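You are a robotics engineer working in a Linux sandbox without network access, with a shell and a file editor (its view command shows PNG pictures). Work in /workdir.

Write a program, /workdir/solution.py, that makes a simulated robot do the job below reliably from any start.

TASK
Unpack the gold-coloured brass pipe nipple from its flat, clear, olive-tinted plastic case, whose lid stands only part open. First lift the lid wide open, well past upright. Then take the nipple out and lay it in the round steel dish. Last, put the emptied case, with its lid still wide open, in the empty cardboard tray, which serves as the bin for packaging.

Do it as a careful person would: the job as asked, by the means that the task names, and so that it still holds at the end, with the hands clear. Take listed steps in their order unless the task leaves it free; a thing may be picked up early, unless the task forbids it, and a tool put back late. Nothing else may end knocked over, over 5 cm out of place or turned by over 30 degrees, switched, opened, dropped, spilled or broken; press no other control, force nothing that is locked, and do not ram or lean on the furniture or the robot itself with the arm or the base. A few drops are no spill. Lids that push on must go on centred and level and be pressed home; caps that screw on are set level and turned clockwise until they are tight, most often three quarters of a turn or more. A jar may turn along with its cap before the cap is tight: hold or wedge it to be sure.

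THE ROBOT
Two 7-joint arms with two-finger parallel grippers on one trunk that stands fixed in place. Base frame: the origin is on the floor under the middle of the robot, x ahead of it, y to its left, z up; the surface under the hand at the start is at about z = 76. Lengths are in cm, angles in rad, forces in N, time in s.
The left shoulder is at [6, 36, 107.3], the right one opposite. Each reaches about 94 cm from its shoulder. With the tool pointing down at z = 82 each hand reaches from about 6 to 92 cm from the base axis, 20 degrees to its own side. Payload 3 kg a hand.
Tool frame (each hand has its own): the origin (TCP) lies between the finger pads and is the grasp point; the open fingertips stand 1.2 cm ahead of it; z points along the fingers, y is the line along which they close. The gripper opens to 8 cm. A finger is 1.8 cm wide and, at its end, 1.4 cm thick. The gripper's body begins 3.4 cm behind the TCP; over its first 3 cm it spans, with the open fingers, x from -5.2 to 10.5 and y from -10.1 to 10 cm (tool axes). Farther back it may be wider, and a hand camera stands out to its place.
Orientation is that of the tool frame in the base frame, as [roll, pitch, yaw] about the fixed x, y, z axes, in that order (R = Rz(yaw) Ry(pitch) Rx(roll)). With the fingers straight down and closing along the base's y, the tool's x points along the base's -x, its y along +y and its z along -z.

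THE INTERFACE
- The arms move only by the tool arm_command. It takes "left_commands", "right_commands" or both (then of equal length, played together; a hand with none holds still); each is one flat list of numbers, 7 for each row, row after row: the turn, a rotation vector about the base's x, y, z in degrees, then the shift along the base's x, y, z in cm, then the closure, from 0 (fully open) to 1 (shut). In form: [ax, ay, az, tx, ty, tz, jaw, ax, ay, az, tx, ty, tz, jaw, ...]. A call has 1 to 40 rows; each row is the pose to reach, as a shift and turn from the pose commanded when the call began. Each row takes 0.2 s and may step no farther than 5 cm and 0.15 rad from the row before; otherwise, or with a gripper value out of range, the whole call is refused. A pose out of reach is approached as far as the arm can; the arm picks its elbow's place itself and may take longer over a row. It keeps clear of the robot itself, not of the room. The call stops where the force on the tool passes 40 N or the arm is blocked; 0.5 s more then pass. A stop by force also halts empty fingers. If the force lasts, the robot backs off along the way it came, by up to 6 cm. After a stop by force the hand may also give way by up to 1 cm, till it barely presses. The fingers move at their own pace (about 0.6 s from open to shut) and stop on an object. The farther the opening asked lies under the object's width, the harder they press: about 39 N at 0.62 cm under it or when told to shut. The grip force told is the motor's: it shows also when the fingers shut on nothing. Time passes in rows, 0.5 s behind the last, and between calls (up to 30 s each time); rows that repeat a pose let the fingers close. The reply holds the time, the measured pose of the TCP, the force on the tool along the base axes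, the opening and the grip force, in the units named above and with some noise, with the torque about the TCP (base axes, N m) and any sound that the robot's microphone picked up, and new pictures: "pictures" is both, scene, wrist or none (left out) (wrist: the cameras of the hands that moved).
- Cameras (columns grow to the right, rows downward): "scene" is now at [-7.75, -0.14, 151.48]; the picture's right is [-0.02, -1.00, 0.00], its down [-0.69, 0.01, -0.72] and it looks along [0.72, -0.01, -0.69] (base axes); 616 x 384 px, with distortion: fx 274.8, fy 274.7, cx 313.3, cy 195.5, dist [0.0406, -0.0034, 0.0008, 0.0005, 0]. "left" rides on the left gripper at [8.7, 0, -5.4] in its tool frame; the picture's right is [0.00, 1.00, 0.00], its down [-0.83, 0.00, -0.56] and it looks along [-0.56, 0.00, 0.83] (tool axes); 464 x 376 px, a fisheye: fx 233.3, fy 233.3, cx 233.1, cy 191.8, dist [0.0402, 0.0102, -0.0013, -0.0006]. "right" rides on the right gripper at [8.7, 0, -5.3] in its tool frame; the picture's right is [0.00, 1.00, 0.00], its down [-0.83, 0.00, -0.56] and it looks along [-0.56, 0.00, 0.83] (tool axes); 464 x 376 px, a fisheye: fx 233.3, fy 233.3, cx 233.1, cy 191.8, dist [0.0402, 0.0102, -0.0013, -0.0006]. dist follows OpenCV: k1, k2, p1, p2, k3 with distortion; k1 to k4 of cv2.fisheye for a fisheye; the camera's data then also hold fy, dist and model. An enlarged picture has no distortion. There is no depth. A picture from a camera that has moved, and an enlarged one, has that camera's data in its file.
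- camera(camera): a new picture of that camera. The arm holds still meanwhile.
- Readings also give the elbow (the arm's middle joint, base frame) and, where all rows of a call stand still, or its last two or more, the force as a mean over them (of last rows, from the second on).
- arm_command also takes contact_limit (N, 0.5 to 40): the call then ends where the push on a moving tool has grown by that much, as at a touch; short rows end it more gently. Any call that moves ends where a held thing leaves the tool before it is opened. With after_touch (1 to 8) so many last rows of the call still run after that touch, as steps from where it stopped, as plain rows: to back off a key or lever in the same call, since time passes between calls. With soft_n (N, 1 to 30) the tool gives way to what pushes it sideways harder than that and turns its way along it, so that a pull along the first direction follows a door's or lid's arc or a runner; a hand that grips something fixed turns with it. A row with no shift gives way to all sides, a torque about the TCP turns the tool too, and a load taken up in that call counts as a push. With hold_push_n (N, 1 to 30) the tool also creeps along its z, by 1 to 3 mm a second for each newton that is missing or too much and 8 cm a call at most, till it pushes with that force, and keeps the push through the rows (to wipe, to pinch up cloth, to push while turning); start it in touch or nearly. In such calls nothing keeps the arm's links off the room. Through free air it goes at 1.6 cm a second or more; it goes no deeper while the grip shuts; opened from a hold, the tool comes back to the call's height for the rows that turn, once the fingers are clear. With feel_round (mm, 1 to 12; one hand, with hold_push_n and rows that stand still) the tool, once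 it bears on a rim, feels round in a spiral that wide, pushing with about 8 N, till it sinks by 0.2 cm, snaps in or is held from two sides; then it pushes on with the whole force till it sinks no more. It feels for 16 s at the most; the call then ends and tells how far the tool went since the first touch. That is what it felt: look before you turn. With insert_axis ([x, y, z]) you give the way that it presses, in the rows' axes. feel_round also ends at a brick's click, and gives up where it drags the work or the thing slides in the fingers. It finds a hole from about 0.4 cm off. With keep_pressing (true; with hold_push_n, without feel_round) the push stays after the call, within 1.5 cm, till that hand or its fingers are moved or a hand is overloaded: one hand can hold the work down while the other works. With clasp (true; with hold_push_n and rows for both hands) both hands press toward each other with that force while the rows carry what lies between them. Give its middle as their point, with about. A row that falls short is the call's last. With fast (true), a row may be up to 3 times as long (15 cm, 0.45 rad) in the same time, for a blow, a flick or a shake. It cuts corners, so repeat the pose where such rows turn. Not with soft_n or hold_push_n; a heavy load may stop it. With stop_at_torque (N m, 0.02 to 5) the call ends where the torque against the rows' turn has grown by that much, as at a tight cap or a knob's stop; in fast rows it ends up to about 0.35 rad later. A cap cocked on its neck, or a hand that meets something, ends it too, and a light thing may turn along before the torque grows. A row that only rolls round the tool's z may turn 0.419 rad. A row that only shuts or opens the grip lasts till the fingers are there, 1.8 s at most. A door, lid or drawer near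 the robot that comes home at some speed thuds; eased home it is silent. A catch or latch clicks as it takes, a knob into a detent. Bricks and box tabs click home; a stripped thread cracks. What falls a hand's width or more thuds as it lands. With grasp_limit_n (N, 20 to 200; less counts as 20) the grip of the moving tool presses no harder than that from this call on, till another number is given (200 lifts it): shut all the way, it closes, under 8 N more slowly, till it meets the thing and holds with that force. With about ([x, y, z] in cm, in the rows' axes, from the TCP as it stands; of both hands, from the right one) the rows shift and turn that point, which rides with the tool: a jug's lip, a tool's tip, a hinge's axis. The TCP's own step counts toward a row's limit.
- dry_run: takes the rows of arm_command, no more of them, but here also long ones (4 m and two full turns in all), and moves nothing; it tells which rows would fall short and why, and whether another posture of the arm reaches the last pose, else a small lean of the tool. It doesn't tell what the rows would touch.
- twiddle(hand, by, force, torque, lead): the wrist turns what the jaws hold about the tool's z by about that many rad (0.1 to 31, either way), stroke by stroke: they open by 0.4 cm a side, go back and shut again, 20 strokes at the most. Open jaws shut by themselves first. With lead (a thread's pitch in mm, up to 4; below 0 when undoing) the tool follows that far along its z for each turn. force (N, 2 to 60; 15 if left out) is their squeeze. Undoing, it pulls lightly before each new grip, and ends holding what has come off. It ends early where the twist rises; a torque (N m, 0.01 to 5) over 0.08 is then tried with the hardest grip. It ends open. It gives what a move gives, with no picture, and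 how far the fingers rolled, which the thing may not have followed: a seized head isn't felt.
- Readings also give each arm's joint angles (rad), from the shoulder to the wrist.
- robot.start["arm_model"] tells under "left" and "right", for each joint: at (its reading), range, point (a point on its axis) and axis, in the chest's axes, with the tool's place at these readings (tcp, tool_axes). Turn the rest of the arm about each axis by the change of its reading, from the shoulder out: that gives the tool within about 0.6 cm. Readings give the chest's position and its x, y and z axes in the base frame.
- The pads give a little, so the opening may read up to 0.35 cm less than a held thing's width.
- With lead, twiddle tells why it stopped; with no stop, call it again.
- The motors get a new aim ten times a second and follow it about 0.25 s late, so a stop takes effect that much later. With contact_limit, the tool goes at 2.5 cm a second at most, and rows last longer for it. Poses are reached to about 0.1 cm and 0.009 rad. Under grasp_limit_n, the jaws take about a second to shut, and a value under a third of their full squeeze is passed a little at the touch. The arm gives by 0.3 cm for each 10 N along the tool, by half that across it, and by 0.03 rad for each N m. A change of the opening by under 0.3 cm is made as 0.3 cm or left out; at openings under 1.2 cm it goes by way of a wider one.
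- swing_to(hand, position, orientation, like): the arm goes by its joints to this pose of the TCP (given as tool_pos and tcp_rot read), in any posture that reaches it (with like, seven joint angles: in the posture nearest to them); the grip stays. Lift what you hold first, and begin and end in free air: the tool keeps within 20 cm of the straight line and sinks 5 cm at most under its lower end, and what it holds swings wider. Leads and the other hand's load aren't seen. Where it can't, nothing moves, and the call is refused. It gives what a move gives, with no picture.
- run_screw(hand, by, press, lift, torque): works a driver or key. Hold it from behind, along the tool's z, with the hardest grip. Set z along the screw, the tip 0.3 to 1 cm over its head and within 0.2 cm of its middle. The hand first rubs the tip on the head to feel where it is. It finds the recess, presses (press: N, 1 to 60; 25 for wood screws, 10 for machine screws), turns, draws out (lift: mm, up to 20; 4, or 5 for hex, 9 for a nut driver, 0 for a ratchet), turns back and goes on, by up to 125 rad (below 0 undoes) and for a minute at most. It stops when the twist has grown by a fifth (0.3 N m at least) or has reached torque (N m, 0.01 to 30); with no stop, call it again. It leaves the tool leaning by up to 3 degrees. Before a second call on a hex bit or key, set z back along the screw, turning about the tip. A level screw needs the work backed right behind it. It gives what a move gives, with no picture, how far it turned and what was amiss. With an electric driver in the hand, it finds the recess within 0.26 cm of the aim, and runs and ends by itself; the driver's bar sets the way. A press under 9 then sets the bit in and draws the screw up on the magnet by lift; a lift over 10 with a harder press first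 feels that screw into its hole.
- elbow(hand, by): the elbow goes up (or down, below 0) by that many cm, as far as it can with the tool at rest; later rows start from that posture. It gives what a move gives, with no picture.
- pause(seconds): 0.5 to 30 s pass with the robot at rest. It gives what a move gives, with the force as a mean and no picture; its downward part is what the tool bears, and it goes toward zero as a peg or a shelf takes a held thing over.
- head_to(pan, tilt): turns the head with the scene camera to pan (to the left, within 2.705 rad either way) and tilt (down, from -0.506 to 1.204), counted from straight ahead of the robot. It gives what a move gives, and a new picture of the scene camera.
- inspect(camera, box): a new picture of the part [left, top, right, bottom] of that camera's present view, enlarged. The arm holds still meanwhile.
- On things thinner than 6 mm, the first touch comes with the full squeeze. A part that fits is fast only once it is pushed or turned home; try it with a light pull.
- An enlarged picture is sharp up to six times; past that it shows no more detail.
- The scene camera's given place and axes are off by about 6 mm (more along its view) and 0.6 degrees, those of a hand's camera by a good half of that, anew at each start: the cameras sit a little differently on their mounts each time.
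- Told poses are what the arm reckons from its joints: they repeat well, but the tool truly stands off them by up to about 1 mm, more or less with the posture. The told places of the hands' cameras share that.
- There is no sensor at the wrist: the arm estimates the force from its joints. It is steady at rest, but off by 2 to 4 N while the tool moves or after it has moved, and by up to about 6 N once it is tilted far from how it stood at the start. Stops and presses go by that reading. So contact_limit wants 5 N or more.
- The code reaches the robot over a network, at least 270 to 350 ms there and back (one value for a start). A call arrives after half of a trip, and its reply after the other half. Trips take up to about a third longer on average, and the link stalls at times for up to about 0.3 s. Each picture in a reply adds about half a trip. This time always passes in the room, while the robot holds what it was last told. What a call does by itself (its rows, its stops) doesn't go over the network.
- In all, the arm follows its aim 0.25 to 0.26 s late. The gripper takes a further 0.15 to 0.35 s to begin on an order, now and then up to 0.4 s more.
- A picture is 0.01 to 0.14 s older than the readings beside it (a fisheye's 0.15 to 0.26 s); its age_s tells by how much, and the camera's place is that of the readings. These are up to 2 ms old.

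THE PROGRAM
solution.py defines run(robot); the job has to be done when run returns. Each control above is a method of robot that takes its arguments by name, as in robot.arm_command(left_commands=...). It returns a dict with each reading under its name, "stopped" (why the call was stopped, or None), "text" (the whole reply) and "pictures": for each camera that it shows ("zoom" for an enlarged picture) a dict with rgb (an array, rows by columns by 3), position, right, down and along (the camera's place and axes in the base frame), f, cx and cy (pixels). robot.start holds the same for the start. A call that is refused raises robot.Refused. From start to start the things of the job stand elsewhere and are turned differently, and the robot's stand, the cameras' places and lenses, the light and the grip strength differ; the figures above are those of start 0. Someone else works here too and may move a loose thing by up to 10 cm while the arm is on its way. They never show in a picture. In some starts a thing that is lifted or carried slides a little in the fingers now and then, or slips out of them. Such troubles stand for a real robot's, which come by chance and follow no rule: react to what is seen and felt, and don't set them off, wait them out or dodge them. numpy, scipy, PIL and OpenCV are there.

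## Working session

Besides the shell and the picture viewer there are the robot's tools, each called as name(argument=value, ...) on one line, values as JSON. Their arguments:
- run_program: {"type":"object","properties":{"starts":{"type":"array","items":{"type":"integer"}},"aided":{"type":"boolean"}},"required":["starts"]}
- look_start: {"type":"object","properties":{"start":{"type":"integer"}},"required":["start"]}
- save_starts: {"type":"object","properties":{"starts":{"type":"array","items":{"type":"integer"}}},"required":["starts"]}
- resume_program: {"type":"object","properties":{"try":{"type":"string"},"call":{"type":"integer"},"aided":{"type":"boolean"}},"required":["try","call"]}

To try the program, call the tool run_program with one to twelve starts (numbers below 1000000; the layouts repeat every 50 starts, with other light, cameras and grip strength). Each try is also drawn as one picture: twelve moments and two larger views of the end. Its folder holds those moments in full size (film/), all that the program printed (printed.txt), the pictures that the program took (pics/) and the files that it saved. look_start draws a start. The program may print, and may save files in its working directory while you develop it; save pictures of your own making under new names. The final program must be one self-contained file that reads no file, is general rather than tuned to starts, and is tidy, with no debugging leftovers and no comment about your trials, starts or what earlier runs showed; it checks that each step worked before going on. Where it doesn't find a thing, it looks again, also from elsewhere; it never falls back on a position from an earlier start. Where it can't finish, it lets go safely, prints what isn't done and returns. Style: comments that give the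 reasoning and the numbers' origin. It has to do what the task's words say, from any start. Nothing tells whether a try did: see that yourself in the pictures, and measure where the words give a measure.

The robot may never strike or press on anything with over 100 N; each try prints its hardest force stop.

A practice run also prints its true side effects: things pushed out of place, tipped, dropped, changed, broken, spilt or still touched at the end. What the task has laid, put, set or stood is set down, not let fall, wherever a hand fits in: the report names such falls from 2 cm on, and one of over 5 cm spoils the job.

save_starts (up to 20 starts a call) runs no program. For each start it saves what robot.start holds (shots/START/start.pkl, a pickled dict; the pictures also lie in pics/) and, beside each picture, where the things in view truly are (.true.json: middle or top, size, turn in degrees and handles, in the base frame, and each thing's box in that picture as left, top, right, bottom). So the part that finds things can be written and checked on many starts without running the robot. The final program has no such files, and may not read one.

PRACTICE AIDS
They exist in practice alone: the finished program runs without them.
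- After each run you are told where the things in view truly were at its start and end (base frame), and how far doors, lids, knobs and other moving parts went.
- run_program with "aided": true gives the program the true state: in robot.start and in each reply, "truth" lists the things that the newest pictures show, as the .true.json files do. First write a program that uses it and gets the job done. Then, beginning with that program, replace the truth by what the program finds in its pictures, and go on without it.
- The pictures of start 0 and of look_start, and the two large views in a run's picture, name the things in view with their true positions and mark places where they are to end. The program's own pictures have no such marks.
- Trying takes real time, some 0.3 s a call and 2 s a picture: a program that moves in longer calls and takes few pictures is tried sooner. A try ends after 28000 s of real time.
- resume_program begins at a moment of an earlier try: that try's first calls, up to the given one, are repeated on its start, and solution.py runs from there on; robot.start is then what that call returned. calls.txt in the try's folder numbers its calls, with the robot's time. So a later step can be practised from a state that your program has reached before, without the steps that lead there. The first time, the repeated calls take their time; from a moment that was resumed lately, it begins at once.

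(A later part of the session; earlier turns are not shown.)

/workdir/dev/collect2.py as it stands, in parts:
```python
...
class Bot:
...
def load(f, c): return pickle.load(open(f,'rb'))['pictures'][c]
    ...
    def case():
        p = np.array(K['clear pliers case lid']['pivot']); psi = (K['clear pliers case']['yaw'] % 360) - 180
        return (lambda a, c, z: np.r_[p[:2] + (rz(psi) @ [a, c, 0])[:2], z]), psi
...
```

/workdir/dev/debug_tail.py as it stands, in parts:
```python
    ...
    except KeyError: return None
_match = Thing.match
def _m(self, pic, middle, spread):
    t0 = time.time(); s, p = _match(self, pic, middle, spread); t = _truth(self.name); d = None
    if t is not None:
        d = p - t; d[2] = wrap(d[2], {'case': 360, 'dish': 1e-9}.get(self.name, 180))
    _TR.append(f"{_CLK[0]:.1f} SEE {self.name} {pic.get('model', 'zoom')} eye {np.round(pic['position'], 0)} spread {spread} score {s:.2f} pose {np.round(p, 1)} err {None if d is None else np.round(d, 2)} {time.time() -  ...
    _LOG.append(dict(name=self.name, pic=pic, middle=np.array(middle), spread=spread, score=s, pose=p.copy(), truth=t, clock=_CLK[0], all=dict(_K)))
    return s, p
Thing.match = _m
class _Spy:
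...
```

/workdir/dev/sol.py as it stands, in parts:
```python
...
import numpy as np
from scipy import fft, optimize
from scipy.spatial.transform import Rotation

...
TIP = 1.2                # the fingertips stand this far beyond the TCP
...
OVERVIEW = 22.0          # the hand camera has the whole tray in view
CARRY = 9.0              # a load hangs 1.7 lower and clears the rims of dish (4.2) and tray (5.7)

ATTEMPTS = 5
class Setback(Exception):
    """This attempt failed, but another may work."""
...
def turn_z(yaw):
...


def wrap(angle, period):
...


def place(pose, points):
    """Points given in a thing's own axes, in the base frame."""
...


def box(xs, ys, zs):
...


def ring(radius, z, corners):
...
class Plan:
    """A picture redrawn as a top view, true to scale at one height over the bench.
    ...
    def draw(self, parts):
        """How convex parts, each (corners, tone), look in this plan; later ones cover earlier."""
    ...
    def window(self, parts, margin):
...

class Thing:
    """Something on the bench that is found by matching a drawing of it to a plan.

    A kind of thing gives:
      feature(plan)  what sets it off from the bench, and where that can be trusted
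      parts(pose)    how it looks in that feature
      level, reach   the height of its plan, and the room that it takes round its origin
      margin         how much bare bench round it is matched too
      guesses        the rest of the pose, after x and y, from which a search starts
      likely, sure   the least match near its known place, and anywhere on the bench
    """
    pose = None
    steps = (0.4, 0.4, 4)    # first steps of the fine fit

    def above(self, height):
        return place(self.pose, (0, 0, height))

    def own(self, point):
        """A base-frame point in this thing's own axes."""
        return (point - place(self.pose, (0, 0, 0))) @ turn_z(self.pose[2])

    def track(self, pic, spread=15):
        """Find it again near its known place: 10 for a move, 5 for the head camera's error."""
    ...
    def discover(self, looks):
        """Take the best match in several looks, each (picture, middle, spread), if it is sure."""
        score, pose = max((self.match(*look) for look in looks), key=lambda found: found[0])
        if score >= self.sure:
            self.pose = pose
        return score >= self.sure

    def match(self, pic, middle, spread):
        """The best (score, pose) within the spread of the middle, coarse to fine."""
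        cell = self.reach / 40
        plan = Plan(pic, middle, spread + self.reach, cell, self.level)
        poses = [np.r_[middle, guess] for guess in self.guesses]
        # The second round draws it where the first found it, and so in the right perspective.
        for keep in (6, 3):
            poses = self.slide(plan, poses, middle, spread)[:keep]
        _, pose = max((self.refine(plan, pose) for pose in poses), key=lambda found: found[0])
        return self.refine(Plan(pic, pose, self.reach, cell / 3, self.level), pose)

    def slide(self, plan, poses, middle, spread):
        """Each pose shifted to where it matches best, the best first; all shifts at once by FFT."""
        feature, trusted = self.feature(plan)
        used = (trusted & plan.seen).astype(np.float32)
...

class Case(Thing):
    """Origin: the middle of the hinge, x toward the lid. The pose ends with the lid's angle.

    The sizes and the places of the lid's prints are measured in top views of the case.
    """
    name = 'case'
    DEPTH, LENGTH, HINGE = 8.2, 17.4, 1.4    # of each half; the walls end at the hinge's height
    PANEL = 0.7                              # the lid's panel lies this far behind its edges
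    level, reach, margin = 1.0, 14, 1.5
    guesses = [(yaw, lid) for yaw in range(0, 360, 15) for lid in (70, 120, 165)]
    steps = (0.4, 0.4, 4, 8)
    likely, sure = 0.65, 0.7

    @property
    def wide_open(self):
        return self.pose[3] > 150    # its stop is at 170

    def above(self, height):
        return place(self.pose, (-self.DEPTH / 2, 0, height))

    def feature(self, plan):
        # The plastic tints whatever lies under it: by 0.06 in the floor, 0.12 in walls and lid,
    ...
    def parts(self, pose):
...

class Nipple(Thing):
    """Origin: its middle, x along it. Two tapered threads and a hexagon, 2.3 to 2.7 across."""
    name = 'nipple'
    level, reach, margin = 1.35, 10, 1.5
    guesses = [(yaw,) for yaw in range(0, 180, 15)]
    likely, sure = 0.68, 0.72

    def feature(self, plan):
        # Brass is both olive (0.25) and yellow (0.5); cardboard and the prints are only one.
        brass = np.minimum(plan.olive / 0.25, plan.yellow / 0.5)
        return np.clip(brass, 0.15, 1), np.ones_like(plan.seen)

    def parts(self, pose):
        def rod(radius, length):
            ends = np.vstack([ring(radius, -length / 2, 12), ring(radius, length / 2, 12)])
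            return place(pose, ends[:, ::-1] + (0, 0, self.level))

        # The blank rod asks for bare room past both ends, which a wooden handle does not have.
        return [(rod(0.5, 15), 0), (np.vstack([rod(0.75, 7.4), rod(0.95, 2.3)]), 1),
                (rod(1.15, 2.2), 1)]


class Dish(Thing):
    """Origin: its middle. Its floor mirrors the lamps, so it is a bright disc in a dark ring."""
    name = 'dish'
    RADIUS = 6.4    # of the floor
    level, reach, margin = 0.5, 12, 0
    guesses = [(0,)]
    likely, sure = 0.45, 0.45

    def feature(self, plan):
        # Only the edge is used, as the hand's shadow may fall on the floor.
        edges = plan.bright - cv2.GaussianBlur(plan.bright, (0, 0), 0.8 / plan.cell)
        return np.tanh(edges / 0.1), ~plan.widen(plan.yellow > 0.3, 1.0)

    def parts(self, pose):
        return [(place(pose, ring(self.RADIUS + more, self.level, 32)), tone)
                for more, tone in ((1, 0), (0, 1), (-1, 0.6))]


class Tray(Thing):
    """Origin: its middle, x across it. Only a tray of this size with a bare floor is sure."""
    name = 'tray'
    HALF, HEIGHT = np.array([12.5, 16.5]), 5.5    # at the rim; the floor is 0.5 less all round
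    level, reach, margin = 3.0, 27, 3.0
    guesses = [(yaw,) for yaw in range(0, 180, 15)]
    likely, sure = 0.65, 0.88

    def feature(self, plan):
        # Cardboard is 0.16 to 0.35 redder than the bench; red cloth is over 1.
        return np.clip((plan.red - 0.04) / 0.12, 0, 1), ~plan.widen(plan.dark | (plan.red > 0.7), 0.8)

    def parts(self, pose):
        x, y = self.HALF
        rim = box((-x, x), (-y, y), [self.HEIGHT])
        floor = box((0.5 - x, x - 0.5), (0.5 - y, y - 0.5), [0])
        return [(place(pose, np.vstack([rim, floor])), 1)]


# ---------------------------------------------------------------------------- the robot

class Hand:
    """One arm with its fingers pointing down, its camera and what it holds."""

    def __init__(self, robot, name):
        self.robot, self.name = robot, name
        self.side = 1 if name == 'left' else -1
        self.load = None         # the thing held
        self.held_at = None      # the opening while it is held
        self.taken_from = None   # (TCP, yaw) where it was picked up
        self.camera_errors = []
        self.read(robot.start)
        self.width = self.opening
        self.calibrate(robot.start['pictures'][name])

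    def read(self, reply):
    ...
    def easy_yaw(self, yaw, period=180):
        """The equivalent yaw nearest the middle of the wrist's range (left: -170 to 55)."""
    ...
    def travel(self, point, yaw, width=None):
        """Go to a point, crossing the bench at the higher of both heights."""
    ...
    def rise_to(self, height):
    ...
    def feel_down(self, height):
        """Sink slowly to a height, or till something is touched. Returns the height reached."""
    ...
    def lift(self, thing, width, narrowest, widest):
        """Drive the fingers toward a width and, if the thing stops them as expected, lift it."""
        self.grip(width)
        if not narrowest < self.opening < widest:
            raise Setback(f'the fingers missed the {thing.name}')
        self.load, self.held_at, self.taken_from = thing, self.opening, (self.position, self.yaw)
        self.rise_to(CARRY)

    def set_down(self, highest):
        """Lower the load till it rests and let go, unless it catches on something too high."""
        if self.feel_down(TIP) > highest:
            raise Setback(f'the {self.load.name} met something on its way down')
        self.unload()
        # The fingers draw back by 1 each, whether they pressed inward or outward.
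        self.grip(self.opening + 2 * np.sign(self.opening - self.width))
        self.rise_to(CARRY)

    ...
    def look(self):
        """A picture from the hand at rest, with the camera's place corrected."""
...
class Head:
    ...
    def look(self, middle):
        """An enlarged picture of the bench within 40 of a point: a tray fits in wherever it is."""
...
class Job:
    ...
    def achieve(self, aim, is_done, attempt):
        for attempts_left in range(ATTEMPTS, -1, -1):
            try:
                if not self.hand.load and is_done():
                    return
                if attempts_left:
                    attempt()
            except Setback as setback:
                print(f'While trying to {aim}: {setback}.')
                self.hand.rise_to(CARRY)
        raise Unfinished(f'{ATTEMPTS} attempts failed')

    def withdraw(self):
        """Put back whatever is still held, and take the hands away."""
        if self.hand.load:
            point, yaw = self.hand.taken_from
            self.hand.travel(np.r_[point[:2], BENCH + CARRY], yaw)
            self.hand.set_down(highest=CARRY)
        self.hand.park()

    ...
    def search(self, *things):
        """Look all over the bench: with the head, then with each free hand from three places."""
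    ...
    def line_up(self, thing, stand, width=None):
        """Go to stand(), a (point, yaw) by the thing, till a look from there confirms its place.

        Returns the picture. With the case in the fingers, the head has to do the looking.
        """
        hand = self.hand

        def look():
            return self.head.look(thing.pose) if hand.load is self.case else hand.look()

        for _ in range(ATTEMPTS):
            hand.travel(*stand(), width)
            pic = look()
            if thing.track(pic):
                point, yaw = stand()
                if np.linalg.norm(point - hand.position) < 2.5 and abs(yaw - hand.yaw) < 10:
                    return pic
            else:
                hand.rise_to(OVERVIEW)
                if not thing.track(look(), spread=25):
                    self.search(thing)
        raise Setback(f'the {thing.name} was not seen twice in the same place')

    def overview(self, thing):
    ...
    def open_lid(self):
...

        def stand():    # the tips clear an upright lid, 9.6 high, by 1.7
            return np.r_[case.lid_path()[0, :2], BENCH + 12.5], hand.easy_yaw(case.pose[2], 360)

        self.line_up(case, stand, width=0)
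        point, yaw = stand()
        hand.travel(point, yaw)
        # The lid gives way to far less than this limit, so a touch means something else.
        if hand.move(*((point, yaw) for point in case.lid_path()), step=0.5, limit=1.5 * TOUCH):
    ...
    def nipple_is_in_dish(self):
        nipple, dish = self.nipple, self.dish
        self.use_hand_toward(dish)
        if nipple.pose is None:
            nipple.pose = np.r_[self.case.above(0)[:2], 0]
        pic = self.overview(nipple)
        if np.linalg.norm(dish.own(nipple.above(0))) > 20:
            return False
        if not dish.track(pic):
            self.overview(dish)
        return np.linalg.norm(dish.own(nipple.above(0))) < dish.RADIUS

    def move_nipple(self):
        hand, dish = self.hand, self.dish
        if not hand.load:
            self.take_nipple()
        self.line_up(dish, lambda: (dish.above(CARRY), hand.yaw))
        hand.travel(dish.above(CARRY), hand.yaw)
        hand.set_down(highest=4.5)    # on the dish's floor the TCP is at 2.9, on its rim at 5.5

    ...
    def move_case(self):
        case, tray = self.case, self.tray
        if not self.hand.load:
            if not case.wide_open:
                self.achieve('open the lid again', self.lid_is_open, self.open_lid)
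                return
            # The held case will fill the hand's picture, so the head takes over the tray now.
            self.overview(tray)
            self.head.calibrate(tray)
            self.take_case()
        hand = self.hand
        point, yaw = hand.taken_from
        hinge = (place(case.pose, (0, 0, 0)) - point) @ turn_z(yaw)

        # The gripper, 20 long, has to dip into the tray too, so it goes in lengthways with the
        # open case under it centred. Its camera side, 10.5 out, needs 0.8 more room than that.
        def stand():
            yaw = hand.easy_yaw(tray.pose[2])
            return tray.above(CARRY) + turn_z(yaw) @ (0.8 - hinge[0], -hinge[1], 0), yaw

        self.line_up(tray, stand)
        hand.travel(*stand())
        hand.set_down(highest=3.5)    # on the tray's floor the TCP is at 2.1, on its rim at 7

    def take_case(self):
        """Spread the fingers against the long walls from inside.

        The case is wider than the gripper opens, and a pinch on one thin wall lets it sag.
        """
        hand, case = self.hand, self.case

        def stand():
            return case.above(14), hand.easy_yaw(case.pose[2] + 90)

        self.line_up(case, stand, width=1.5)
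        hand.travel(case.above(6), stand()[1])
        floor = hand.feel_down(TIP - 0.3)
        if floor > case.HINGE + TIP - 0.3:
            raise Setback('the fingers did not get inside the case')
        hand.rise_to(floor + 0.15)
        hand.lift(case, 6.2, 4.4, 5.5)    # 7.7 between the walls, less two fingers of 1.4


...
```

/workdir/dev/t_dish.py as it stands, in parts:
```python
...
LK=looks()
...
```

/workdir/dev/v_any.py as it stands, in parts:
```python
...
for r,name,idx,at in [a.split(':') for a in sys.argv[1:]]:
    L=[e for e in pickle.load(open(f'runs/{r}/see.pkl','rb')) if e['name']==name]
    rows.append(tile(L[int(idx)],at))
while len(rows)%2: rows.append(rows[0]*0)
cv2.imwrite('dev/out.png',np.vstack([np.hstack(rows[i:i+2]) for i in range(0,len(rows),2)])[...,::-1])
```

```bash
cd /workdir && cat > dev/t_dish2.py <<'EOF'
import sys, pickle, glob, numpy as np, cv2
sys.path.insert(0,'dev')
import sol
from sol import *
from scipy import signal
from multiprocessing import Pool
import t_dish
from t_dish import LK
class DishC(Dish):
    CIRCLES=((6.4,0.5),(7.4,4.2)); NOISE=0.2; BLUR=0.2; CELL=0.2; W=0.15; POW=1; HALF=0.6
    def match(self, pic, middle, spread):
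        cell=self.CELL; n=int(8/cell)
        y,x=np.mgrid[-n:n+1,-n:n+1]*cell; spokes=x+1j*y
        votes=sight=0
        for radius,height in self.CIRCLES:
            plan=Plan(pic,middle,spread+8,cell,height)
            gy,gx=np.gradient(cv2.GaussianBlur(plan.bright,(0,0),self.BLUR/cell),cell)
            g=gx+1j*gy
            edges=g**2/(abs(g)**2+self.NOISE**2)*plan.seen
            band=np.exp(-0.5*((abs(spokes)-radius)/self.W)**2); band/=2*band.sum()
            k=band*np.exp(2j*np.angle(spokes))
            votes=votes+signal.correlate(edges,k,'valid').real
            sight=sight+signal.correlate(plan.seen*1.0,band,'valid')
        score=votes/np.maximum(sight,self.HALF)
        r,c=np.unravel_index(score.argmax(),score.shape)
        return score.max(), np.r_[plan.corner+cell*np.array([c+n,r+n]),0]
def one(a):
    i,cfg=a; run,e,t=LK[i]
    d=DishC()
    for k,v in (cfg or {}).items(): setattr(d,k,v)
    pic=e['pic']; mid=e['middle']; sp=e['spread']
    tr=None
    if (e['name']=='dish' and abs(t-mid).max()<sp) or (e['pic'].get('model')=='fisheye' and np.hypot(*(e['pic']['position'][:2]-t))<12):
        s,p=d.match(pic,mid,sp); tr=(s,*(p[:2]-t))
    pic2=dict(pic); pic2['in_the_way']=pic['in_the_way']+[place((*t,0),np.vstack([ring(9,0,16),ring(9,5,16)]))]
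    s,p=d.match(pic2,mid,max(sp,25))
    return tr,(s,*p[:2])
if __name__=='__main__':
    cfgs=eval(sys.argv[1])
    with Pool(2) as P:
        for cfg in cfgs:
            R=P.map(one,[(i,cfg) for i in range(len(LK))])
            print(cfg)
            for kind,sel in (('head',lambda e:e['pic'].get('model')!='fisheye'),('low',lambda e:e['pic'].get('model')=='fisheye' and e['pic']['position'][2]<96),('high',lambda e:e['pic'].get('model')=='fisheye' and e['pic']['position'][2]>=96)):
                T=np.array([r[0] for r,(_,e,_) in zip(R,LK) if sel(e) and r[0]]); F=np.array([r[1] for r,(_,e,_) in zip(R,LK) if sel(e)])
                print(f'  {kind:5s} true n{len(T)} min {np.sort(T[:,0])[:3].round(2)} med {np.median(T[:,0]):.2f} errmax {np.hypot(T[:,1],T[:,2]).max():.2f} errmed {np.median(np.hypot(T[:,1],T[:,2])):.2f} | false n{len(F)} max {np.sort(F[:,0])[-3:].round(2)} at {F[F[:,0].argmax(),1:].round(0)}')
EOF
time OMP_NUM_THREADS=1 python dev/t_dish2.py "[{}, dict(NOISE=0.1), dict(NOISE=0.05), dict(NOISE=0.1,BLUR=0.3)]"
```

```text
{}
  head  true n13 min [0.5  0.52 0.53] med 0.56 errmax 2.80 errmed 1.14 | false n33 max [0.4  0.42 0.42] at [69. 55.]
  low   true n14 min [0.57 0.61 0.62] med 0.68 errmax 1.11 errmed 0.22 | false n46 max [0.33 0.33 0.33] at [33.  1.]
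  high  true n17 min [0.64 0.65 0.65] med 0.72 errmax 0.58 errmed 0.20 | false n87 max [0.35 0.35 0.39] at [63. 37.]
{'NOISE': 0.1}
  head  true n13 min [0.55 0.57 0.57] med 0.61 errmax 4.99 errmed 1.39 | false n33 max [0.47 0.47 0.49] at [70. 54.]
  low   true n14 min [0.65 0.66 0.69] med 0.73 errmax 1.11 errmed 0.14 | false n46 max [0.38 0.38 0.39] at [54.  8.]
  high  true n17 min [0.72 0.75 0.75] med 0.81 errmax 0.58 errmed 0.19 | false n87 max [0.47 0.47 0.48] at [46. 23.]
{'NOISE': 0.05}
  head  true n13 min [0.59 0.61 0.61] med 0.64 errmax 5.46 errmed 1.39 | false n33 max [0.52 0.53 0.54] at [40. 21.]
  low   true n14 min [0.68 0.7  0.71] med 0.75 errmax 1.29 errmed 0.14 | false n46 max [0.41 0.42 0.42] at [66.  7.]
  high  true n17 min [0.74 0.79 0.8 ] med 0.84 errmax 0.58 errmed 0.20 | false n87 max [0.54 0.55 0.56] at [46. 23.]
{'NOISE': 0.1, 'BLUR': 0.3}
  head  true n13 min [0.56 0.56 0.58] med 0.61 errmax 3.39 errmed 1.49 | false n33 max [0.47 0.48 0.48] at [70. 54.]
  low   true n14 min [0.64 0.67 0.68] med 0.73 errmax 1.24 errmed 0.23 | false n46 max [0.37 0.38 0.39] at [33.  1.]
  high  true n17 min [0.74 0.74 0.75] med 0.80 errmax 0.58 errmed 0.16 | false n87 max [0.47 0.48 0.49] at [46. 23.]
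real	0m46.157s
user	1m27.962s
sys	0m0.424s
```

```bash
cd /workdir && python - <<'EOF'
import re
s=open('dev/t_dish2.py').read()
s=s.replace("""            edges=g**2/(abs(g)**2+self.NOISE**2)*plan.seen
""","""            strength=abs(g)**2/(abs(g)**2+self.NOISE**2)*plan.seen
""").replace("""            k=band*np.exp(2j*np.angle(spokes))
            votes=votes+signal.correlate(edges,k,'valid').real
""","""            for h in self.H:
                votes=votes+signal.correlate(strength*np.exp(1j*h*np.angle(g)),band*np.exp(1j*h*np.angle(spokes)),'valid').real/len(self.H)
""").replace("HALF=0.6","HALF=0.6; H=(2,)")
open('dev/t_dish2.py','w').write(s)
EOF
time OMP_NUM_THREADS=1 python dev/t_dish2.py "[dict(H=(2,4,6)), dict(H=(2,4,6,8),NOISE=0.15), dict(H=(2,4,6),CIRCLES=((6.4,0.3),(7.4,4.2))), dict(H=(2,4,6),CIRCLES=((6.4,0.5),(7.6,4.2))), dict(H=(2,4,6),CIRCLES=((6.4,0.5),(7.2,4.2))), dict(H=(2,4,6),CIRCLES=((6.2,0.5),(7.4,4.2))), dict(H=(2,4,6),CIRCLES=((6.6,0.5),(7.4,4.2))), dict(H=(2,4,6),W=0.25), dict(H=(2,4,6),BLUR=0.12)]"
```

```text
{'H': (2, 4, 6)}
  head  true n13 min [0.39 0.39 0.4 ] med 0.41 errmax 1.80 errmed 1.10 | false n33 max [0.22 0.22 0.24] at [69. 55.]
  low   true n14 min [0.44 0.45 0.48] med 0.57 errmax 1.11 errmed 0.22 | false n46 max [0.18 0.18 0.18] at [35.  2.]
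  high  true n17 min [0.54 0.55 0.56] med 0.63 errmax 0.58 errmed 0.27 | false n87 max [0.27 0.28 0.3 ] at [46. 23.]
{'H': (2, 4, 6, 8), 'NOISE': 0.15}
  head  true n13 min [0.35 0.36 0.37] med 0.38 errmax 1.80 errmed 1.10 | false n33 max [0.19 0.23 0.24] at [40. 21.]
  low   true n14 min [0.4  0.41 0.44] med 0.54 errmax 1.11 errmed 0.22 | false n46 max [0.16 0.16 0.18] at [50. 17.]
  high  true n17 min [0.52 0.55 0.55] med 0.61 errmax 0.50 errmed 0.26 | false n87 max [0.27 0.29 0.31] at [46. 23.]
{'H': (2, 4, 6), 'CIRCLES': ((6.4, 0.3), (7.4, 4.2))}
  head  true n13 min [0.4  0.4  0.41] med 0.41 errmax 1.80 errmed 1.44 | false n33 max [0.21 0.22 0.23] at [69. 55.]
  low   true n14 min [0.43 0.43 0.44] med 0.54 errmax 1.11 errmed 0.28 | false n46 max [0.17 0.18 0.18] at [35.  2.]
  high  true n17 min [0.51 0.54 0.55] med 0.62 errmax 0.50 errmed 0.27 | false n87 max [0.26 0.27 0.3 ] at [46. 23.]
{'H': (2, 4, 6), 'CIRCLES': ((6.4, 0.5), (7.6, 4.2))}
  head  true n13 min [0.37 0.37 0.38] med 0.40 errmax 2.45 errmed 0.92 | false n33 max [0.22 0.22 0.22] at [40. 22.]
  low   true n14 min [0.41 0.43 0.47] med 0.54 errmax 0.61 errmed 0.39 | false n46 max [0.18 0.18 0.18] at [35.  2.]
  high  true n17 min [0.5  0.5  0.52] med 0.56 errmax 0.58 errmed 0.16 | false n87 max [0.28 0.29 0.29] at [46. 23.]
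{'H': (2, 4, 6), 'CIRCLES': ((6.4, 0.5), (7.2, 4.2))}
  head  true n13 min [0.4  0.43 0.44] med 0.46 errmax 2.40 errmed 1.44 | false n33 max [0.22 0.22 0.23] at [68. 55.]
  low   true n14 min [0.44 0.45 0.46] med 0.57 errmax 1.11 errmed 0.22 | false n46 max [0.17 0.18 0.18] at [35.  1.]
  high  true n17 min [0.57 0.57 0.58] med 0.65 errmax 0.58 errmed 0.26 | false n87 max [0.26 0.27 0.3 ] at [46. 23.]
{'H': (2, 4, 6), 'CIRCLES': ((6.2, 0.5), (7.4, 4.2))}
  head  true n13 min [0.35 0.38 0.39] med 0.41 errmax 2.84 errmed 1.08 | false n33 max [0.23 0.23 0.24] at [69. 55.]
  low   true n14 min [0.38 0.39 0.42] med 0.49 errmax 1.29 errmed 0.16 | false n46 max [0.17 0.18 0.18] at [61. 61.]
  high  true n17 min [0.4  0.48 0.49] med 0.57 errmax 0.68 errmed 0.16 | false n87 max [0.28 0.29 0.3 ] at [46. 23.]
{'H': (2, 4, 6), 'CIRCLES': ((6.6, 0.5), (7.4, 4.2))}
  head  true n13 min [0.41 0.42 0.43] med 0.46 errmax 1.80 errmed 1.04 | false n33 max [0.21 0.21 0.22] at [40. 22.]
  low   true n14 min [0.45 0.5  0.51] med 0.57 errmax 0.93 errmed 0.25 | false n46 max [0.18 0.19 0.19] at [35.  2.]
  high  true n17 min [0.53 0.53 0.54] med 0.60 errmax 0.50 errmed 0.30 | false n87 max [0.26 0.27 0.29] at [46. 23.]
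{'H': (2, 4, 6), 'W': 0.25}
  head  true n13 min [0.37 0.38 0.38] med 0.39 errmax 2.61 errmed 1.24 | false n33 max [0.21 0.21 0.22] at [40. 22.]
  low   true n14 min [0.4  0.42 0.44] med 0.51 errmax 0.93 errmed 0.22 | false n46 max [0.16 0.16 0.17] at [35.  2.]
  high  true n17 min [0.5  0.51 0.51] med 0.58 errmax 0.58 errmed 0.26 | false n87 max [0.25 0.27 0.28] at [46. 23.]
{'H': (2, 4, 6), 'BLUR': 0.12}
  head  true n13 min [0.38 0.39 0.4 ] med 0.41 errmax 1.80 errmed 1.04 | false n33 max [0.21 0.22 0.24] at [69. 55.]
  low   true n14 min [0.4  0.44 0.47] med 0.54 errmax 1.11 errmed 0.28 | false n46 max [0.17 0.17 0.18] at [35.  1.]
  high  true n17 min [0.52 0.54 0.55] med 0.60 errmax 0.58 errmed 0.27 | false n87 max [0.26 0.28 0.29] at [46. 23.]
real	2m47.141s
user	5m21.410s
sys	0m0.482s
```

```bash
cd /workdir && time OMP_NUM_THREADS=1 python dev/t_dish2.py "[dict(H=(2,4,6),CIRCLES=((6.5,0.4),(7.3,4.2))), dict(H=(2,4,6),CIRCLES=((6.55,0.4),(7.25,4.2))), dict(H=(2,4,6),CIRCLES=((6.5,0.4),(7.25,4.2)),NOISE=0.15,BLUR=0.25),dict(H=(2,4),CIRCLES=((6.5,0.4),(7.25,4.2)))]"; python - <<'EOF'
import json
for t in json.load(open('/workdir/shots/0/pics/000_scene.true.json' if False else __import__('glob').glob('/workdir/shots/0/**/*scene*.true.json',recursive=True)[0])):
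    if 'dish' in t['name'] or 'tray' in t['name'] or 'case' in t['name']: print(t)
EOF
```

```text
{'H': (2, 4, 6), 'CIRCLES': ((6.5, 0.4), (7.3, 4.2))}
  head  true n13 min [0.42 0.43 0.43] med 0.44 errmax 2.40 errmed 1.44 | false n33 max [0.21 0.22 0.24] at [69. 55.]
  low   true n14 min [0.46 0.46 0.47] med 0.57 errmax 0.93 errmed 0.23 | false n46 max [0.17 0.18 0.18] at [35.  2.]
  high  true n17 min [0.56 0.57 0.58] med 0.64 errmax 0.58 errmed 0.28 | false n87 max [0.25 0.26 0.29] at [46. 23.]
{'H': (2, 4, 6), 'CIRCLES': ((6.55, 0.4), (7.25, 4.2))}
  head  true n13 min [0.44 0.44 0.44] med 0.45 errmax 2.40 errmed 1.44 | false n33 max [0.22 0.23 0.23] at [69. 55.]
  low   true n14 min [0.45 0.46 0.48] med 0.58 errmax 0.93 errmed 0.22 | false n46 max [0.18 0.18 0.19] at [36.  2.]
  high  true n17 min [0.55 0.58 0.58] med 0.65 errmax 0.58 errmed 0.28 | false n87 max [0.25 0.25 0.28] at [46. 23.]
{'H': (2, 4, 6), 'CIRCLES': ((6.5, 0.4), (7.25, 4.2)), 'NOISE': 0.15, 'BLUR': 0.25}
  head  true n13 min [0.44 0.44 0.45] med 0.47 errmax 2.40 errmed 1.44 | false n33 max [0.25 0.25 0.26] at [40. 21.]
  low   true n14 min [0.45 0.47 0.49] med 0.60 errmax 1.11 errmed 0.22 | false n46 max [0.19 0.19 0.19] at [50. 17.]
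  high  true n17 min [0.58 0.61 0.61] med 0.68 errmax 0.58 errmed 0.27 | false n87 max [0.31 0.31 0.34] at [46. 23.]
{'H': (2, 4), 'CIRCLES': ((6.5, 0.4), (7.25, 4.2))}
  head  true n13 min [0.49 0.49 0.49] med 0.50 errmax 2.40 errmed 1.44 | false n33 max [0.28 0.28 0.29] at [69. 55.]
  low   true n14 min [0.51 0.53 0.53] med 0.63 errmax 1.11 errmed 0.18 | false n46 max [0.23 0.24 0.24] at [33.  1.]
  high  true n17 min [0.6  0.63 0.64] med 0.69 errmax 0.58 errmed 0.27 | false n87 max [0.29 0.29 0.32] at [46. 23.]
real	1m10.371s
user	2m15.765s
sys	0m0.454s
Traceback (most recent call last):
  File "<stdin>", line 3, in <module>
TypeError: string indices must be integers, not 'str'
```

```bash
cd /workdir && python - <<'EOF'
import json,glob
f=glob.glob('/workdir/shots/0/**/*scene*.true.json',recursive=True)[0]
J=json.load(open(f))
L=J if isinstance(J,list) else [v for v in J.values() if isinstance(v,list)][0]
for t in L:
    if 'dish' in t['name'] or 'sold' in t['name'] or 'case' in t['name']: print(t)
EOF
cat runs/011_start20/printed.txt | head -20; ls runs/011_start20
```

```text
{'name': 'clear pliers case lid', 'centre': [53.3, 0.0, 81.6], 'handles': [[51.5, 0.0, 85.4]], 'moves': 'turns', 'axis': [0.0, 1.0, 0.0], 'pivot': [53.9, 0.0, 77.4], 'now': 71.0, 'shut_open': [0.0, 170.0], 'box': [280, 213, 333, 225]}
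{'name': 'dish', 'top': [48.9, 29.4, 77.4], 'size': [9.4, 9.4], 'yaw': 139.0}
{'name': 'clear pliers case', 'centre': [49.8, -0.4, 76.7], 'size': [8.0, 18.2, 1.4], 'yaw': -180.0, 'tilt': 0, 'foot_top_z': [76.0, 77.4], 'box': [280, 224, 334, 247]}
{'name': 'sold tray', 'top': [50.0, -33.0, 76.5], 'size': [18.0, 27.8], 'yaw': 0.0}
{'name': 'steel parts dish', 'centre': [48.9, 29.4, 78.1], 'size': [15.0, 14.6, 4.2], 'yaw': 139.0, 'tilt': 0, 'foot_top_z': [76.0, 80.2], 'box': [193, 216, 240, 256]}
{'name': 'sold tray', 'centre': [50.0, -33.0, 78.9], 'size': [25.0, 33.0, 5.5], 'yaw': 0.0, 'tilt': 1, 'foot_top_z': [76.0, 81.7], 'box': [350, 197, 473, 268]}
Done: the nipple lies in the dish and the open case in the tray.
calls.txt
film
film.png
pics
printed.txt
see.pkl
solution.py
trace.txt
```

```bash
cd /workdir && cp dev/sol.py dev/sol_v1.py && python - <<'EOF'
s=open('dev/sol.py').read()
def rep(a,b,n=1):
    global s
    assert s.count(a)==n,(a,s.count(a))
    s=s.replace(a,b)

rep("from scipy import fft, optimize\n","from scipy import fft, optimize, signal\n")
rep('''class Thing:
    """Something on the bench that is found by matching a drawing of it to a plan.

    A kind of thing gives:
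      feature(plan)  what sets it off from the bench, and where that can be trusted
      parts(pose)    how it looks in that feature
      level, reach   the height of its plan, and the room that it takes round its origin
      margin         how much bare bench round it is matched too
      guesses        the rest of the pose, after x and y, from which a search starts
      likely, sure   the least match near its known place, and anywhere on the bench
    """
    pose = None
    steps = (0.4, 0.4, 4)    # first steps of the fine fit
''','''class Thing:
    """Something on the bench. A kind of thing gives:

      match(pic, middle, spread)  the best (score, pose) within the spread of the middle
      likely, sure                the least score near its known place, and anywhere on the bench
    """
    pose = None
''')
rep('''        return score >= self.sure

    def match(self, pic, middle, spread):
        """The best (score, pose) within the spread of the middle, coarse to fine."""
''','''        return score >= self.sure


class Drawn(Thing):
    """A thing that is found by matching a drawing of it to a plan, coarse to fine. It gives:

      feature(plan)  what sets it off from the bench, and where that can be trusted
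      parts(pose)    how it looks in that feature
      level, reach   the height of its plan, and the room that it takes round its origin
      margin         how much bare bench round it is matched too
      guesses        the rest of the pose, after x and y, from which a search starts
    """
    steps = (0.4, 0.4, 4)    # first steps of the fine fit

    def match(self, pic, middle, spread):
''')
rep("class Case(Thing):","class Case(Drawn):")
rep("class Nipple(Thing):","class Nipple(Drawn):")
rep("class Tray(Thing):","class Tray(Drawn):")
a=s.index("class Dish(Thing):"); b=s.index("class Tray(Drawn):")
s=s[:a]+s[b:]
rep('''

# ---------------------------------------------------------------------------- the robot
''','''

class Dish(Thing):
    """Origin: its middle. Steel has no colour or shade of its own, so its outline is used."""
    name = 'dish'
    FLOOR, RIM = (6.5, 0.4), (7.3, 4.2)    # radius and height
    likely = sure = 0.34                   # a straight edge that touches a circle gives under 0.1

    def match(self, pic, middle, spread):
        """The score is the share of both circles along which an edge runs the right way."""
        cell, reach = 0.2, 8
        along = np.arange(-reach, reach + cell / 2, cell)
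        spokes = along + 1j * along[:, None]
        votes = sight = 0
        for radius, height in (self.FLOOR, self.RIM):
            plan = Plan(pic, middle, spread + reach, cell, height)
            down, right = np.gradient(cv2.GaussianBlur(plan.bright, (0, 0), 1), cell)
            slope = right + 1j * down
            edge = plan.seen * abs(slope) ** 2 / (abs(slope) ** 2 + 0.2 ** 2)    # grain is under 0.2
            circle = np.exp(-((abs(spokes) - radius) / cell) ** 2)
            circle /= 2 * circle.sum()
            # Together these multiples of the angle pass edges within 15 degrees, dark side in or out.
            for k in (2j, 4j, 6j):
                votes += signal.correlate(edge * np.exp(k * np.angle(slope)),
                                          circle * np.exp(k * np.angle(spokes)), 'valid').real / 3
            sight += signal.correlate(plan.seen.astype(float), circle, 'valid')
        score = votes / np.maximum(sight, 0.6)
        row, column = np.unravel_index(score.argmax(), score.shape)
        return score.max(), np.r_[plan.corner + reach + cell * np.array([column, row]), 0]


# ---------------------------------------------------------------------------- the robot
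''')
rep("< dish.RADIUS","< dish.FLOOR[0]")

# carry heights
rep("""CARRY = 9.0              # a load hangs 1.7 lower and clears the rims of dish (4.2) and tray (5.7)
""","""CLEAR = 9.0              # the fingers clear the rims of dish (4.2) and tray (5.7)
""")
rep("""    steps = (0.4, 0.4, 4, 8)
    likely, sure = 0.65, 0.7
""","""    steps = (0.4, 0.4, 4, 8)
    likely, sure = 0.65, 0.7
    carry = 9.0                              # it hangs 1.7 under the TCP, and clears the tray's rim
""")
rep("""    likely, sure = 0.68, 0.72
""","""    likely, sure = 0.68, 0.72
    carry = 7.5    # it hangs 1.5 under the TCP, and clears the dish's rim
""")
rep("""self.opening, (self.position, self.yaw)
        self.rise_to(CARRY)
""","""self.opening, (self.position, self.yaw)
        self.rise_to(thing.carry)
""")
rep('''        """Lower the load till it rests and let go, unless it catches on something too high."""
        if self.feel_down(TIP) > highest:
            raise Setback(f'the {self.load.name} met something on its way down')
''','''        """Lower the load till it rests, and let go.

        A touch above the highest may be a rim that has been moved under it. If the same touch
        comes again after a new look, it is the load that has slid and hangs lower.
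        """
        if self.feel_down(TIP) > highest and np.linalg.norm(self.position - self.touched_at) > 1.5:
            self.touched_at = self.position
            raise Setback(f'the {self.load.name} met something on its way down')
''')
rep("""        self.camera_errors = []
""","""        self.touched_at = np.zeros(3)    # where the load last met something too early
        self.camera_errors = []
""")
rep("""np.sign(self.opening - self.width))
        self.rise_to(CARRY)""","""np.sign(self.opening - self.width))
        self.rise_to(CLEAR)""")
rep("self.hand.rise_to(CARRY)","self.hand.rise_to(CLEAR)")
rep("""BENCH + CARRY], yaw)
            self.hand.set_down(highest=CARRY)""","""BENCH + CLEAR], yaw)
            self.hand.set_down(highest=CLEAR)""")
rep("        hand.rise_to(CARRY)\n","        hand.rise_to(CLEAR)\n")
rep("""        self.line_up(dish, lambda: (dish.above(CARRY), hand.yaw))
        hand.travel(dish.above(CARRY), hand.yaw)
""","""
        def stand():
            return dish.above(self.nipple.carry), hand.yaw

        self.line_up(dish, stand)
        hand.travel(*stand())
""")
# line_up
rep("""            pic = look()
            if thing.track(pic):
                point, yaw = stand()
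                if np.linalg.norm(point - hand.position) < 2.5 and abs(yaw - hand.yaw) < 10:
                    return pic
            else:
                hand.rise_to(OVERVIEW)
                if not thing.track(look(), spread=25):
                    self.search(thing)
""","""            pic = look()
            if not thing.track(pic):
                hand.rise_to(OVERVIEW)
                pic = look()
                if not thing.track(pic, spread=25):
                    self.search(thing)
                    continue
            point, yaw = stand()
            if np.linalg.norm((point - hand.position)[:2]) < 2.5 and abs(yaw - hand.yaw) < 10:
                return pic
""")
rep("""        # The gripper, 20 long, has to dip into the tray too, so it goes in lengthways with the
        # open case under it centred. Its camera side, 10.5 out, needs 0.8 more room than that.
        def stand():
            yaw = hand.easy_yaw(tray.pose[2])
            return tray.above(CARRY) + turn_z(yaw) @ (0.8 - hinge[0], -hinge[1], 0), yaw
""","""        def stand():    # the hinge along the middle of the tray
            yaw = hand.easy_yaw(tray.pose[2] + 90)
            return tray.above(case.carry) - turn_z(yaw) @ (*hinge[:2], 0), yaw
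""")
rep("# on the tray's floor the TCP is at 2.1, on its rim at 7","# on the tray's floor the TCP is at 2.3, on its rim at 7")
rep("""        hand.rise_to(floor + 0.15)
""","""        hand.rise_to(floor + 0.35)    # so that the gripper's body will stay just over the tray's rim
""")
open('dev/sol.py','w').write(s)

d=open('dev/debug_tail.py').read()
d=d.replace("_match = Thing.match\ndef _m(self, pic, middle, spread):\n    t0 = time.time(); s, p = _match(self","_match = {Drawn: Drawn.match, Dish: Dish.match}\ndef _m(self, pic, middle, spread):\n    t0 = time.time(); s, p = _match[Dish if self.name == 'dish' else Drawn](self").replace("Thing.match = _m","Drawn.match = Dish.match = _m")
open('dev/debug_tail.py','w').write(d)
EOF
grep -n "CARRY" dev/sol.py; cat dev/sol.py dev/debug_tail.py > solution.py
cat > dev/t_look.py <<'EOF'
"""true / false scores of a thing over all logged looks: python dev/t_look.py name 'glob' [module:Class]"""
import sys, pickle, glob, numpy as np, cv2, importlib
sys.path.insert(0,'dev')
import sol
from sol import *
from multiprocessing import Pool
name=sys.argv[1]
K=dict(case=Case,nipple=Nipple,dish=Dish,tray=Tray)[name]
if len(sys.argv)>3:
    m,c=sys.argv[3].split(':'); K=getattr(importlib.import_module(m),c)
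LK=[]
for f in sorted(glob.glob(f'runs/{sys.argv[2]}/see.pkl')):
    n=0
    for i,e in enumerate(pickle.load(open(f,'rb'))):
        if e['name']==name and e['truth'] is not None and n<10:
            n+=1; LK.append((f'{f[5:-8]}:{name}:{n-1}',e))
def hide(t):
    if name=='case': return [place(t,box((-9,9),(-10,10),(0,2)))]+[np.vstack([p for p,_ in Case().parts(t)])]
    if name=='nipple': return [place(t,box((-4.5,4.5),(-2,2),(0,4)))]
    if name=='dish': return [place(t,np.vstack([ring(9,0,16),ring(9,5,16)]))]
    return [place(t,box((-13,13),(-17,17),(0,6)))]
def one(i):
    run,e=LK[i]; d=K(); pic=e['pic']; mid=np.array(e['middle'][:2]); sp=e['spread']; t=e['truth']; tr=None
    if abs(t[:2]-mid).max()<sp:
        s,p=d.match(pic,mid,sp); err=p-t; err[2]=wrap(err[2],{'case':360,'dish':1e-9}.get(name,180)); tr=(s,*err)
    pic2=dict(pic); pic2['in_the_way']=pic['in_the_way']+hide(t)
    s,p=d.match(pic2,mid,max(sp,25))
    return tr,(s,*p)
def kind(e):
    if e['pic'].get('model')!='fisheye': return 'head'
    return f"z{round((e['pic']['position'][2]-81.4)/2)*2}"+(' shut' if name=='case' and e['truth'][3]<100 else '')
if __name__=='__main__':
    with Pool(2) as P: R=P.map(one,range(len(LK)),1)
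    np.set_printoptions(suppress=True,linewidth=200)
    for k in sorted({kind(e) for _,e in LK}):
        I=[i for i in range(len(LK)) if kind(LK[i][1])==k]; J=[i for i in I if R[i][0]]
        T=np.array([R[i][0] for i in J]); F=np.array([R[i][1] for i in I])
        print(f'{k:9s} true n{len(T)} min {np.sort(T[:,0])[:3].round(2)} ({LK[J[T[:,0].argmin()]][0]}) med {np.median(T[:,0]):.2f} err mean {T[:,1:].mean(0).round(2)} sd {T[:,1:].std(0).round(2)}\n          false max {np.sort(F[:,0])[-3:].round(2)} at {F[F[:,0].argmax(),1:].round(0)} ({LK[I[F[:,0].argmax()]][0]})')
EOF
export OMP_NUM_THREADS=1; python dev/t_look.py dish '01*'; time python dev/t_look.py nipple '01*'
```

```text
head      true n13 min [0.42 0.43 0.43] (011_start20:dish:0) med 0.44 err mean [-0.69 -0.3   0.  ] sd [0.74 1.08 0.  ]
          false max [0.21 0.22 0.24] at [69. 55.  0.] (011_start22:dish:0)
z10       true n1 min [0.59] (011_start23:dish:3) med 0.59 err mean [-0.12 -0.19  0.  ] sd [0. 0. 0.]
          false max [0.17] at [69. 59.  0.] (011_start23:dish:3)
z22       true n14 min [0.56 0.56 0.6 ] (011_start17:dish:6) med 0.66 err mean [-0.16 -0.08  0.  ] sd [0.2  0.25 0.  ]
          false max [0.19 0.2  0.22] at [37. 21.  0.] (011_start19:dish:4)
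z8        true n15 min [0.46 0.46 0.47] (011_start21:dish:3) med 0.57 err mean [-0.09  0.12  0.  ] sd [0.17 0.48 0.  ]
          false max [0.16 0.16 0.17] at [62. 60.  0.] (011_start24:dish:3)
head      true n2 min [0.95 0.96] (011_start17:nipple:8) med 0.96 err mean [ 2.08  1.96 -3.4 ] sd [0.01 0.03 0.56]
          false max [0.5  0.55 0.65] at [ 70. -19.  88.] (011_start17:nipple:8)
z22       true n24 min [0.57 0.66 0.68] (011_start17:nipple:6) med 0.88 err mean [ 1.93 -2.91  0.66] sd [ 4.44  6.15 15.47]
          false max [0.89 0.91 0.91] at [62. 13. -2.] (010_start15:nipple:0)
z8        true n11 min [0.91 0.94 0.94] (011_start24:nipple:1) med 0.95 err mean [-0.    0.22 -0.35] sd [0.09 0.08 0.44]
          false max [0.15 0.34 0.36] at [53. -1. 85.] (010_start15:nipple:1)
real	0m11.262s
user	0m20.711s
sys	0m0.354s
```

```bash
cd /workdir && cat > dev/v_false.py <<'EOF'
import sys, pickle, numpy as np, cv2, importlib
sys.path.insert(0,'dev')
from sol import *
K=dict(case=Case,nipple=Nipple,dish=Dish,tray=Tray)
rows=[]
for a in sys.argv[1:]:
    r,name,idx,at=a.split(':')
    e=[e for e in pickle.load(open(f'runs/{r}/see.pkl','rb')) if e['name']==name][int(idx)]
    pic=dict(e['pic']); t=e['truth']; d=K[name]()
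    if at=='f':
        if name=='case': h=[place(t,box((-9,9),(-10,10),(0,2)))]+[np.vstack([p for p,_ in Case().parts(t)])]
        if name=='nipple': h=[place(t,box((-4.5,4.5),(-2,2),(0,4)))]
        pic['in_the_way']=pic['in_the_way']+h
        s,pose=d.match(pic,np.array(e['middle'][:2]),max(25,e['spread']))
    else: s,pose=d.match(pic,t[:2],2)
    im=cv2.resize(pic['rgb'],(464,376))
    pl=Plan(pic,pose,d.reach,d.reach/188,d.level)
    f,tr=d.feature(pl); f0=f
    dr=pl.draw(d.parts(pose)); used=pl.window(d.parts(pose),d.margin)&tr&pl.seen
    gain=np.polyfit(dr[used],f[used],1)
    core=used&(dr>0.9)
    print(a,round(s,2),pose.round(1),'gain',gain.round(3),'core olive/yellow/red/bright',[round(float(np.median(v[core])),2) for v in (pl.olive,pl.yellow,pl.red,pl.bright)] if core.any() else None)
    f=(f-f.min())/(np.ptp(f)+1e-9)
    v=np.dstack([f*255]*3); v[~(tr&pl.seen)]=v[~(tr&pl.seen)]*[0.6,0.3,0.3]+[90,0,0]
    v[cv2.Canny((dr*255).astype(np.uint8),20,40)>0]=[0,255,0]
    v=cv2.resize(v.astype(np.uint8),(376,376))[::-1]
    out=np.ascontiguousarray(np.hstack([im,v])); cv2.putText(out,f"{s:.2f}",(5,25),0,0.8,(255,0,0),2); rows.append(out)
while len(rows)%2: rows.append(rows[0]*0)
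cv2.imwrite('dev/out.png',np.vstack([np.hstack(rows[i:i+2]) for i in range(0,len(rows),2)])[...,::-1])
EOF
python dev/v_false.py 010_start15:nipple:0:f 010_start15:nipple:0:t 011_start17:nipple:2:t 011_start17:nipple:8:f 011_start17:case:0:f 011_start24:case:0:f
```

```text
010_start15:nipple:0:f 0.91 [61.9 13.  -2. ] gain [0.316 0.159] core olive/yellow/red/bright [0.13, 0.4, 0.14, 0.12]
010_start15:nipple:0:t 0.96 [46.6 -5.2 89.1] gain [0.765 0.175] core olive/yellow/red/bright [0.26, 0.67, 0.22, -1.31]
011_start17:nipple:2:t 0.62 [45.5 26.  92.5] gain [0.083 0.15 ] core olive/yellow/red/bright [0.05, 0.28, 0.16, -0.4]
011_start17:nipple:8:f 0.65 [ 70.4 -19.5  87.8] gain [0.54  0.446] core olive/yellow/red/bright [0.97, 0.59, -0.06, 0.03]
011_start17:case:0:f 0.67 [70.1 22.9 86.5 84.8] gain [ 0.144 -0.016] core olive/yellow/red/bright [0.15, 0.34, 0.11, 0.27]
011_start24:case:0:f 0.68 [66.6 23.5 91.9 59. ] gain [ 0.146 -0.009] core olive/yellow/red/bright [0.16, 0.37, 0.13, 0.35]
```

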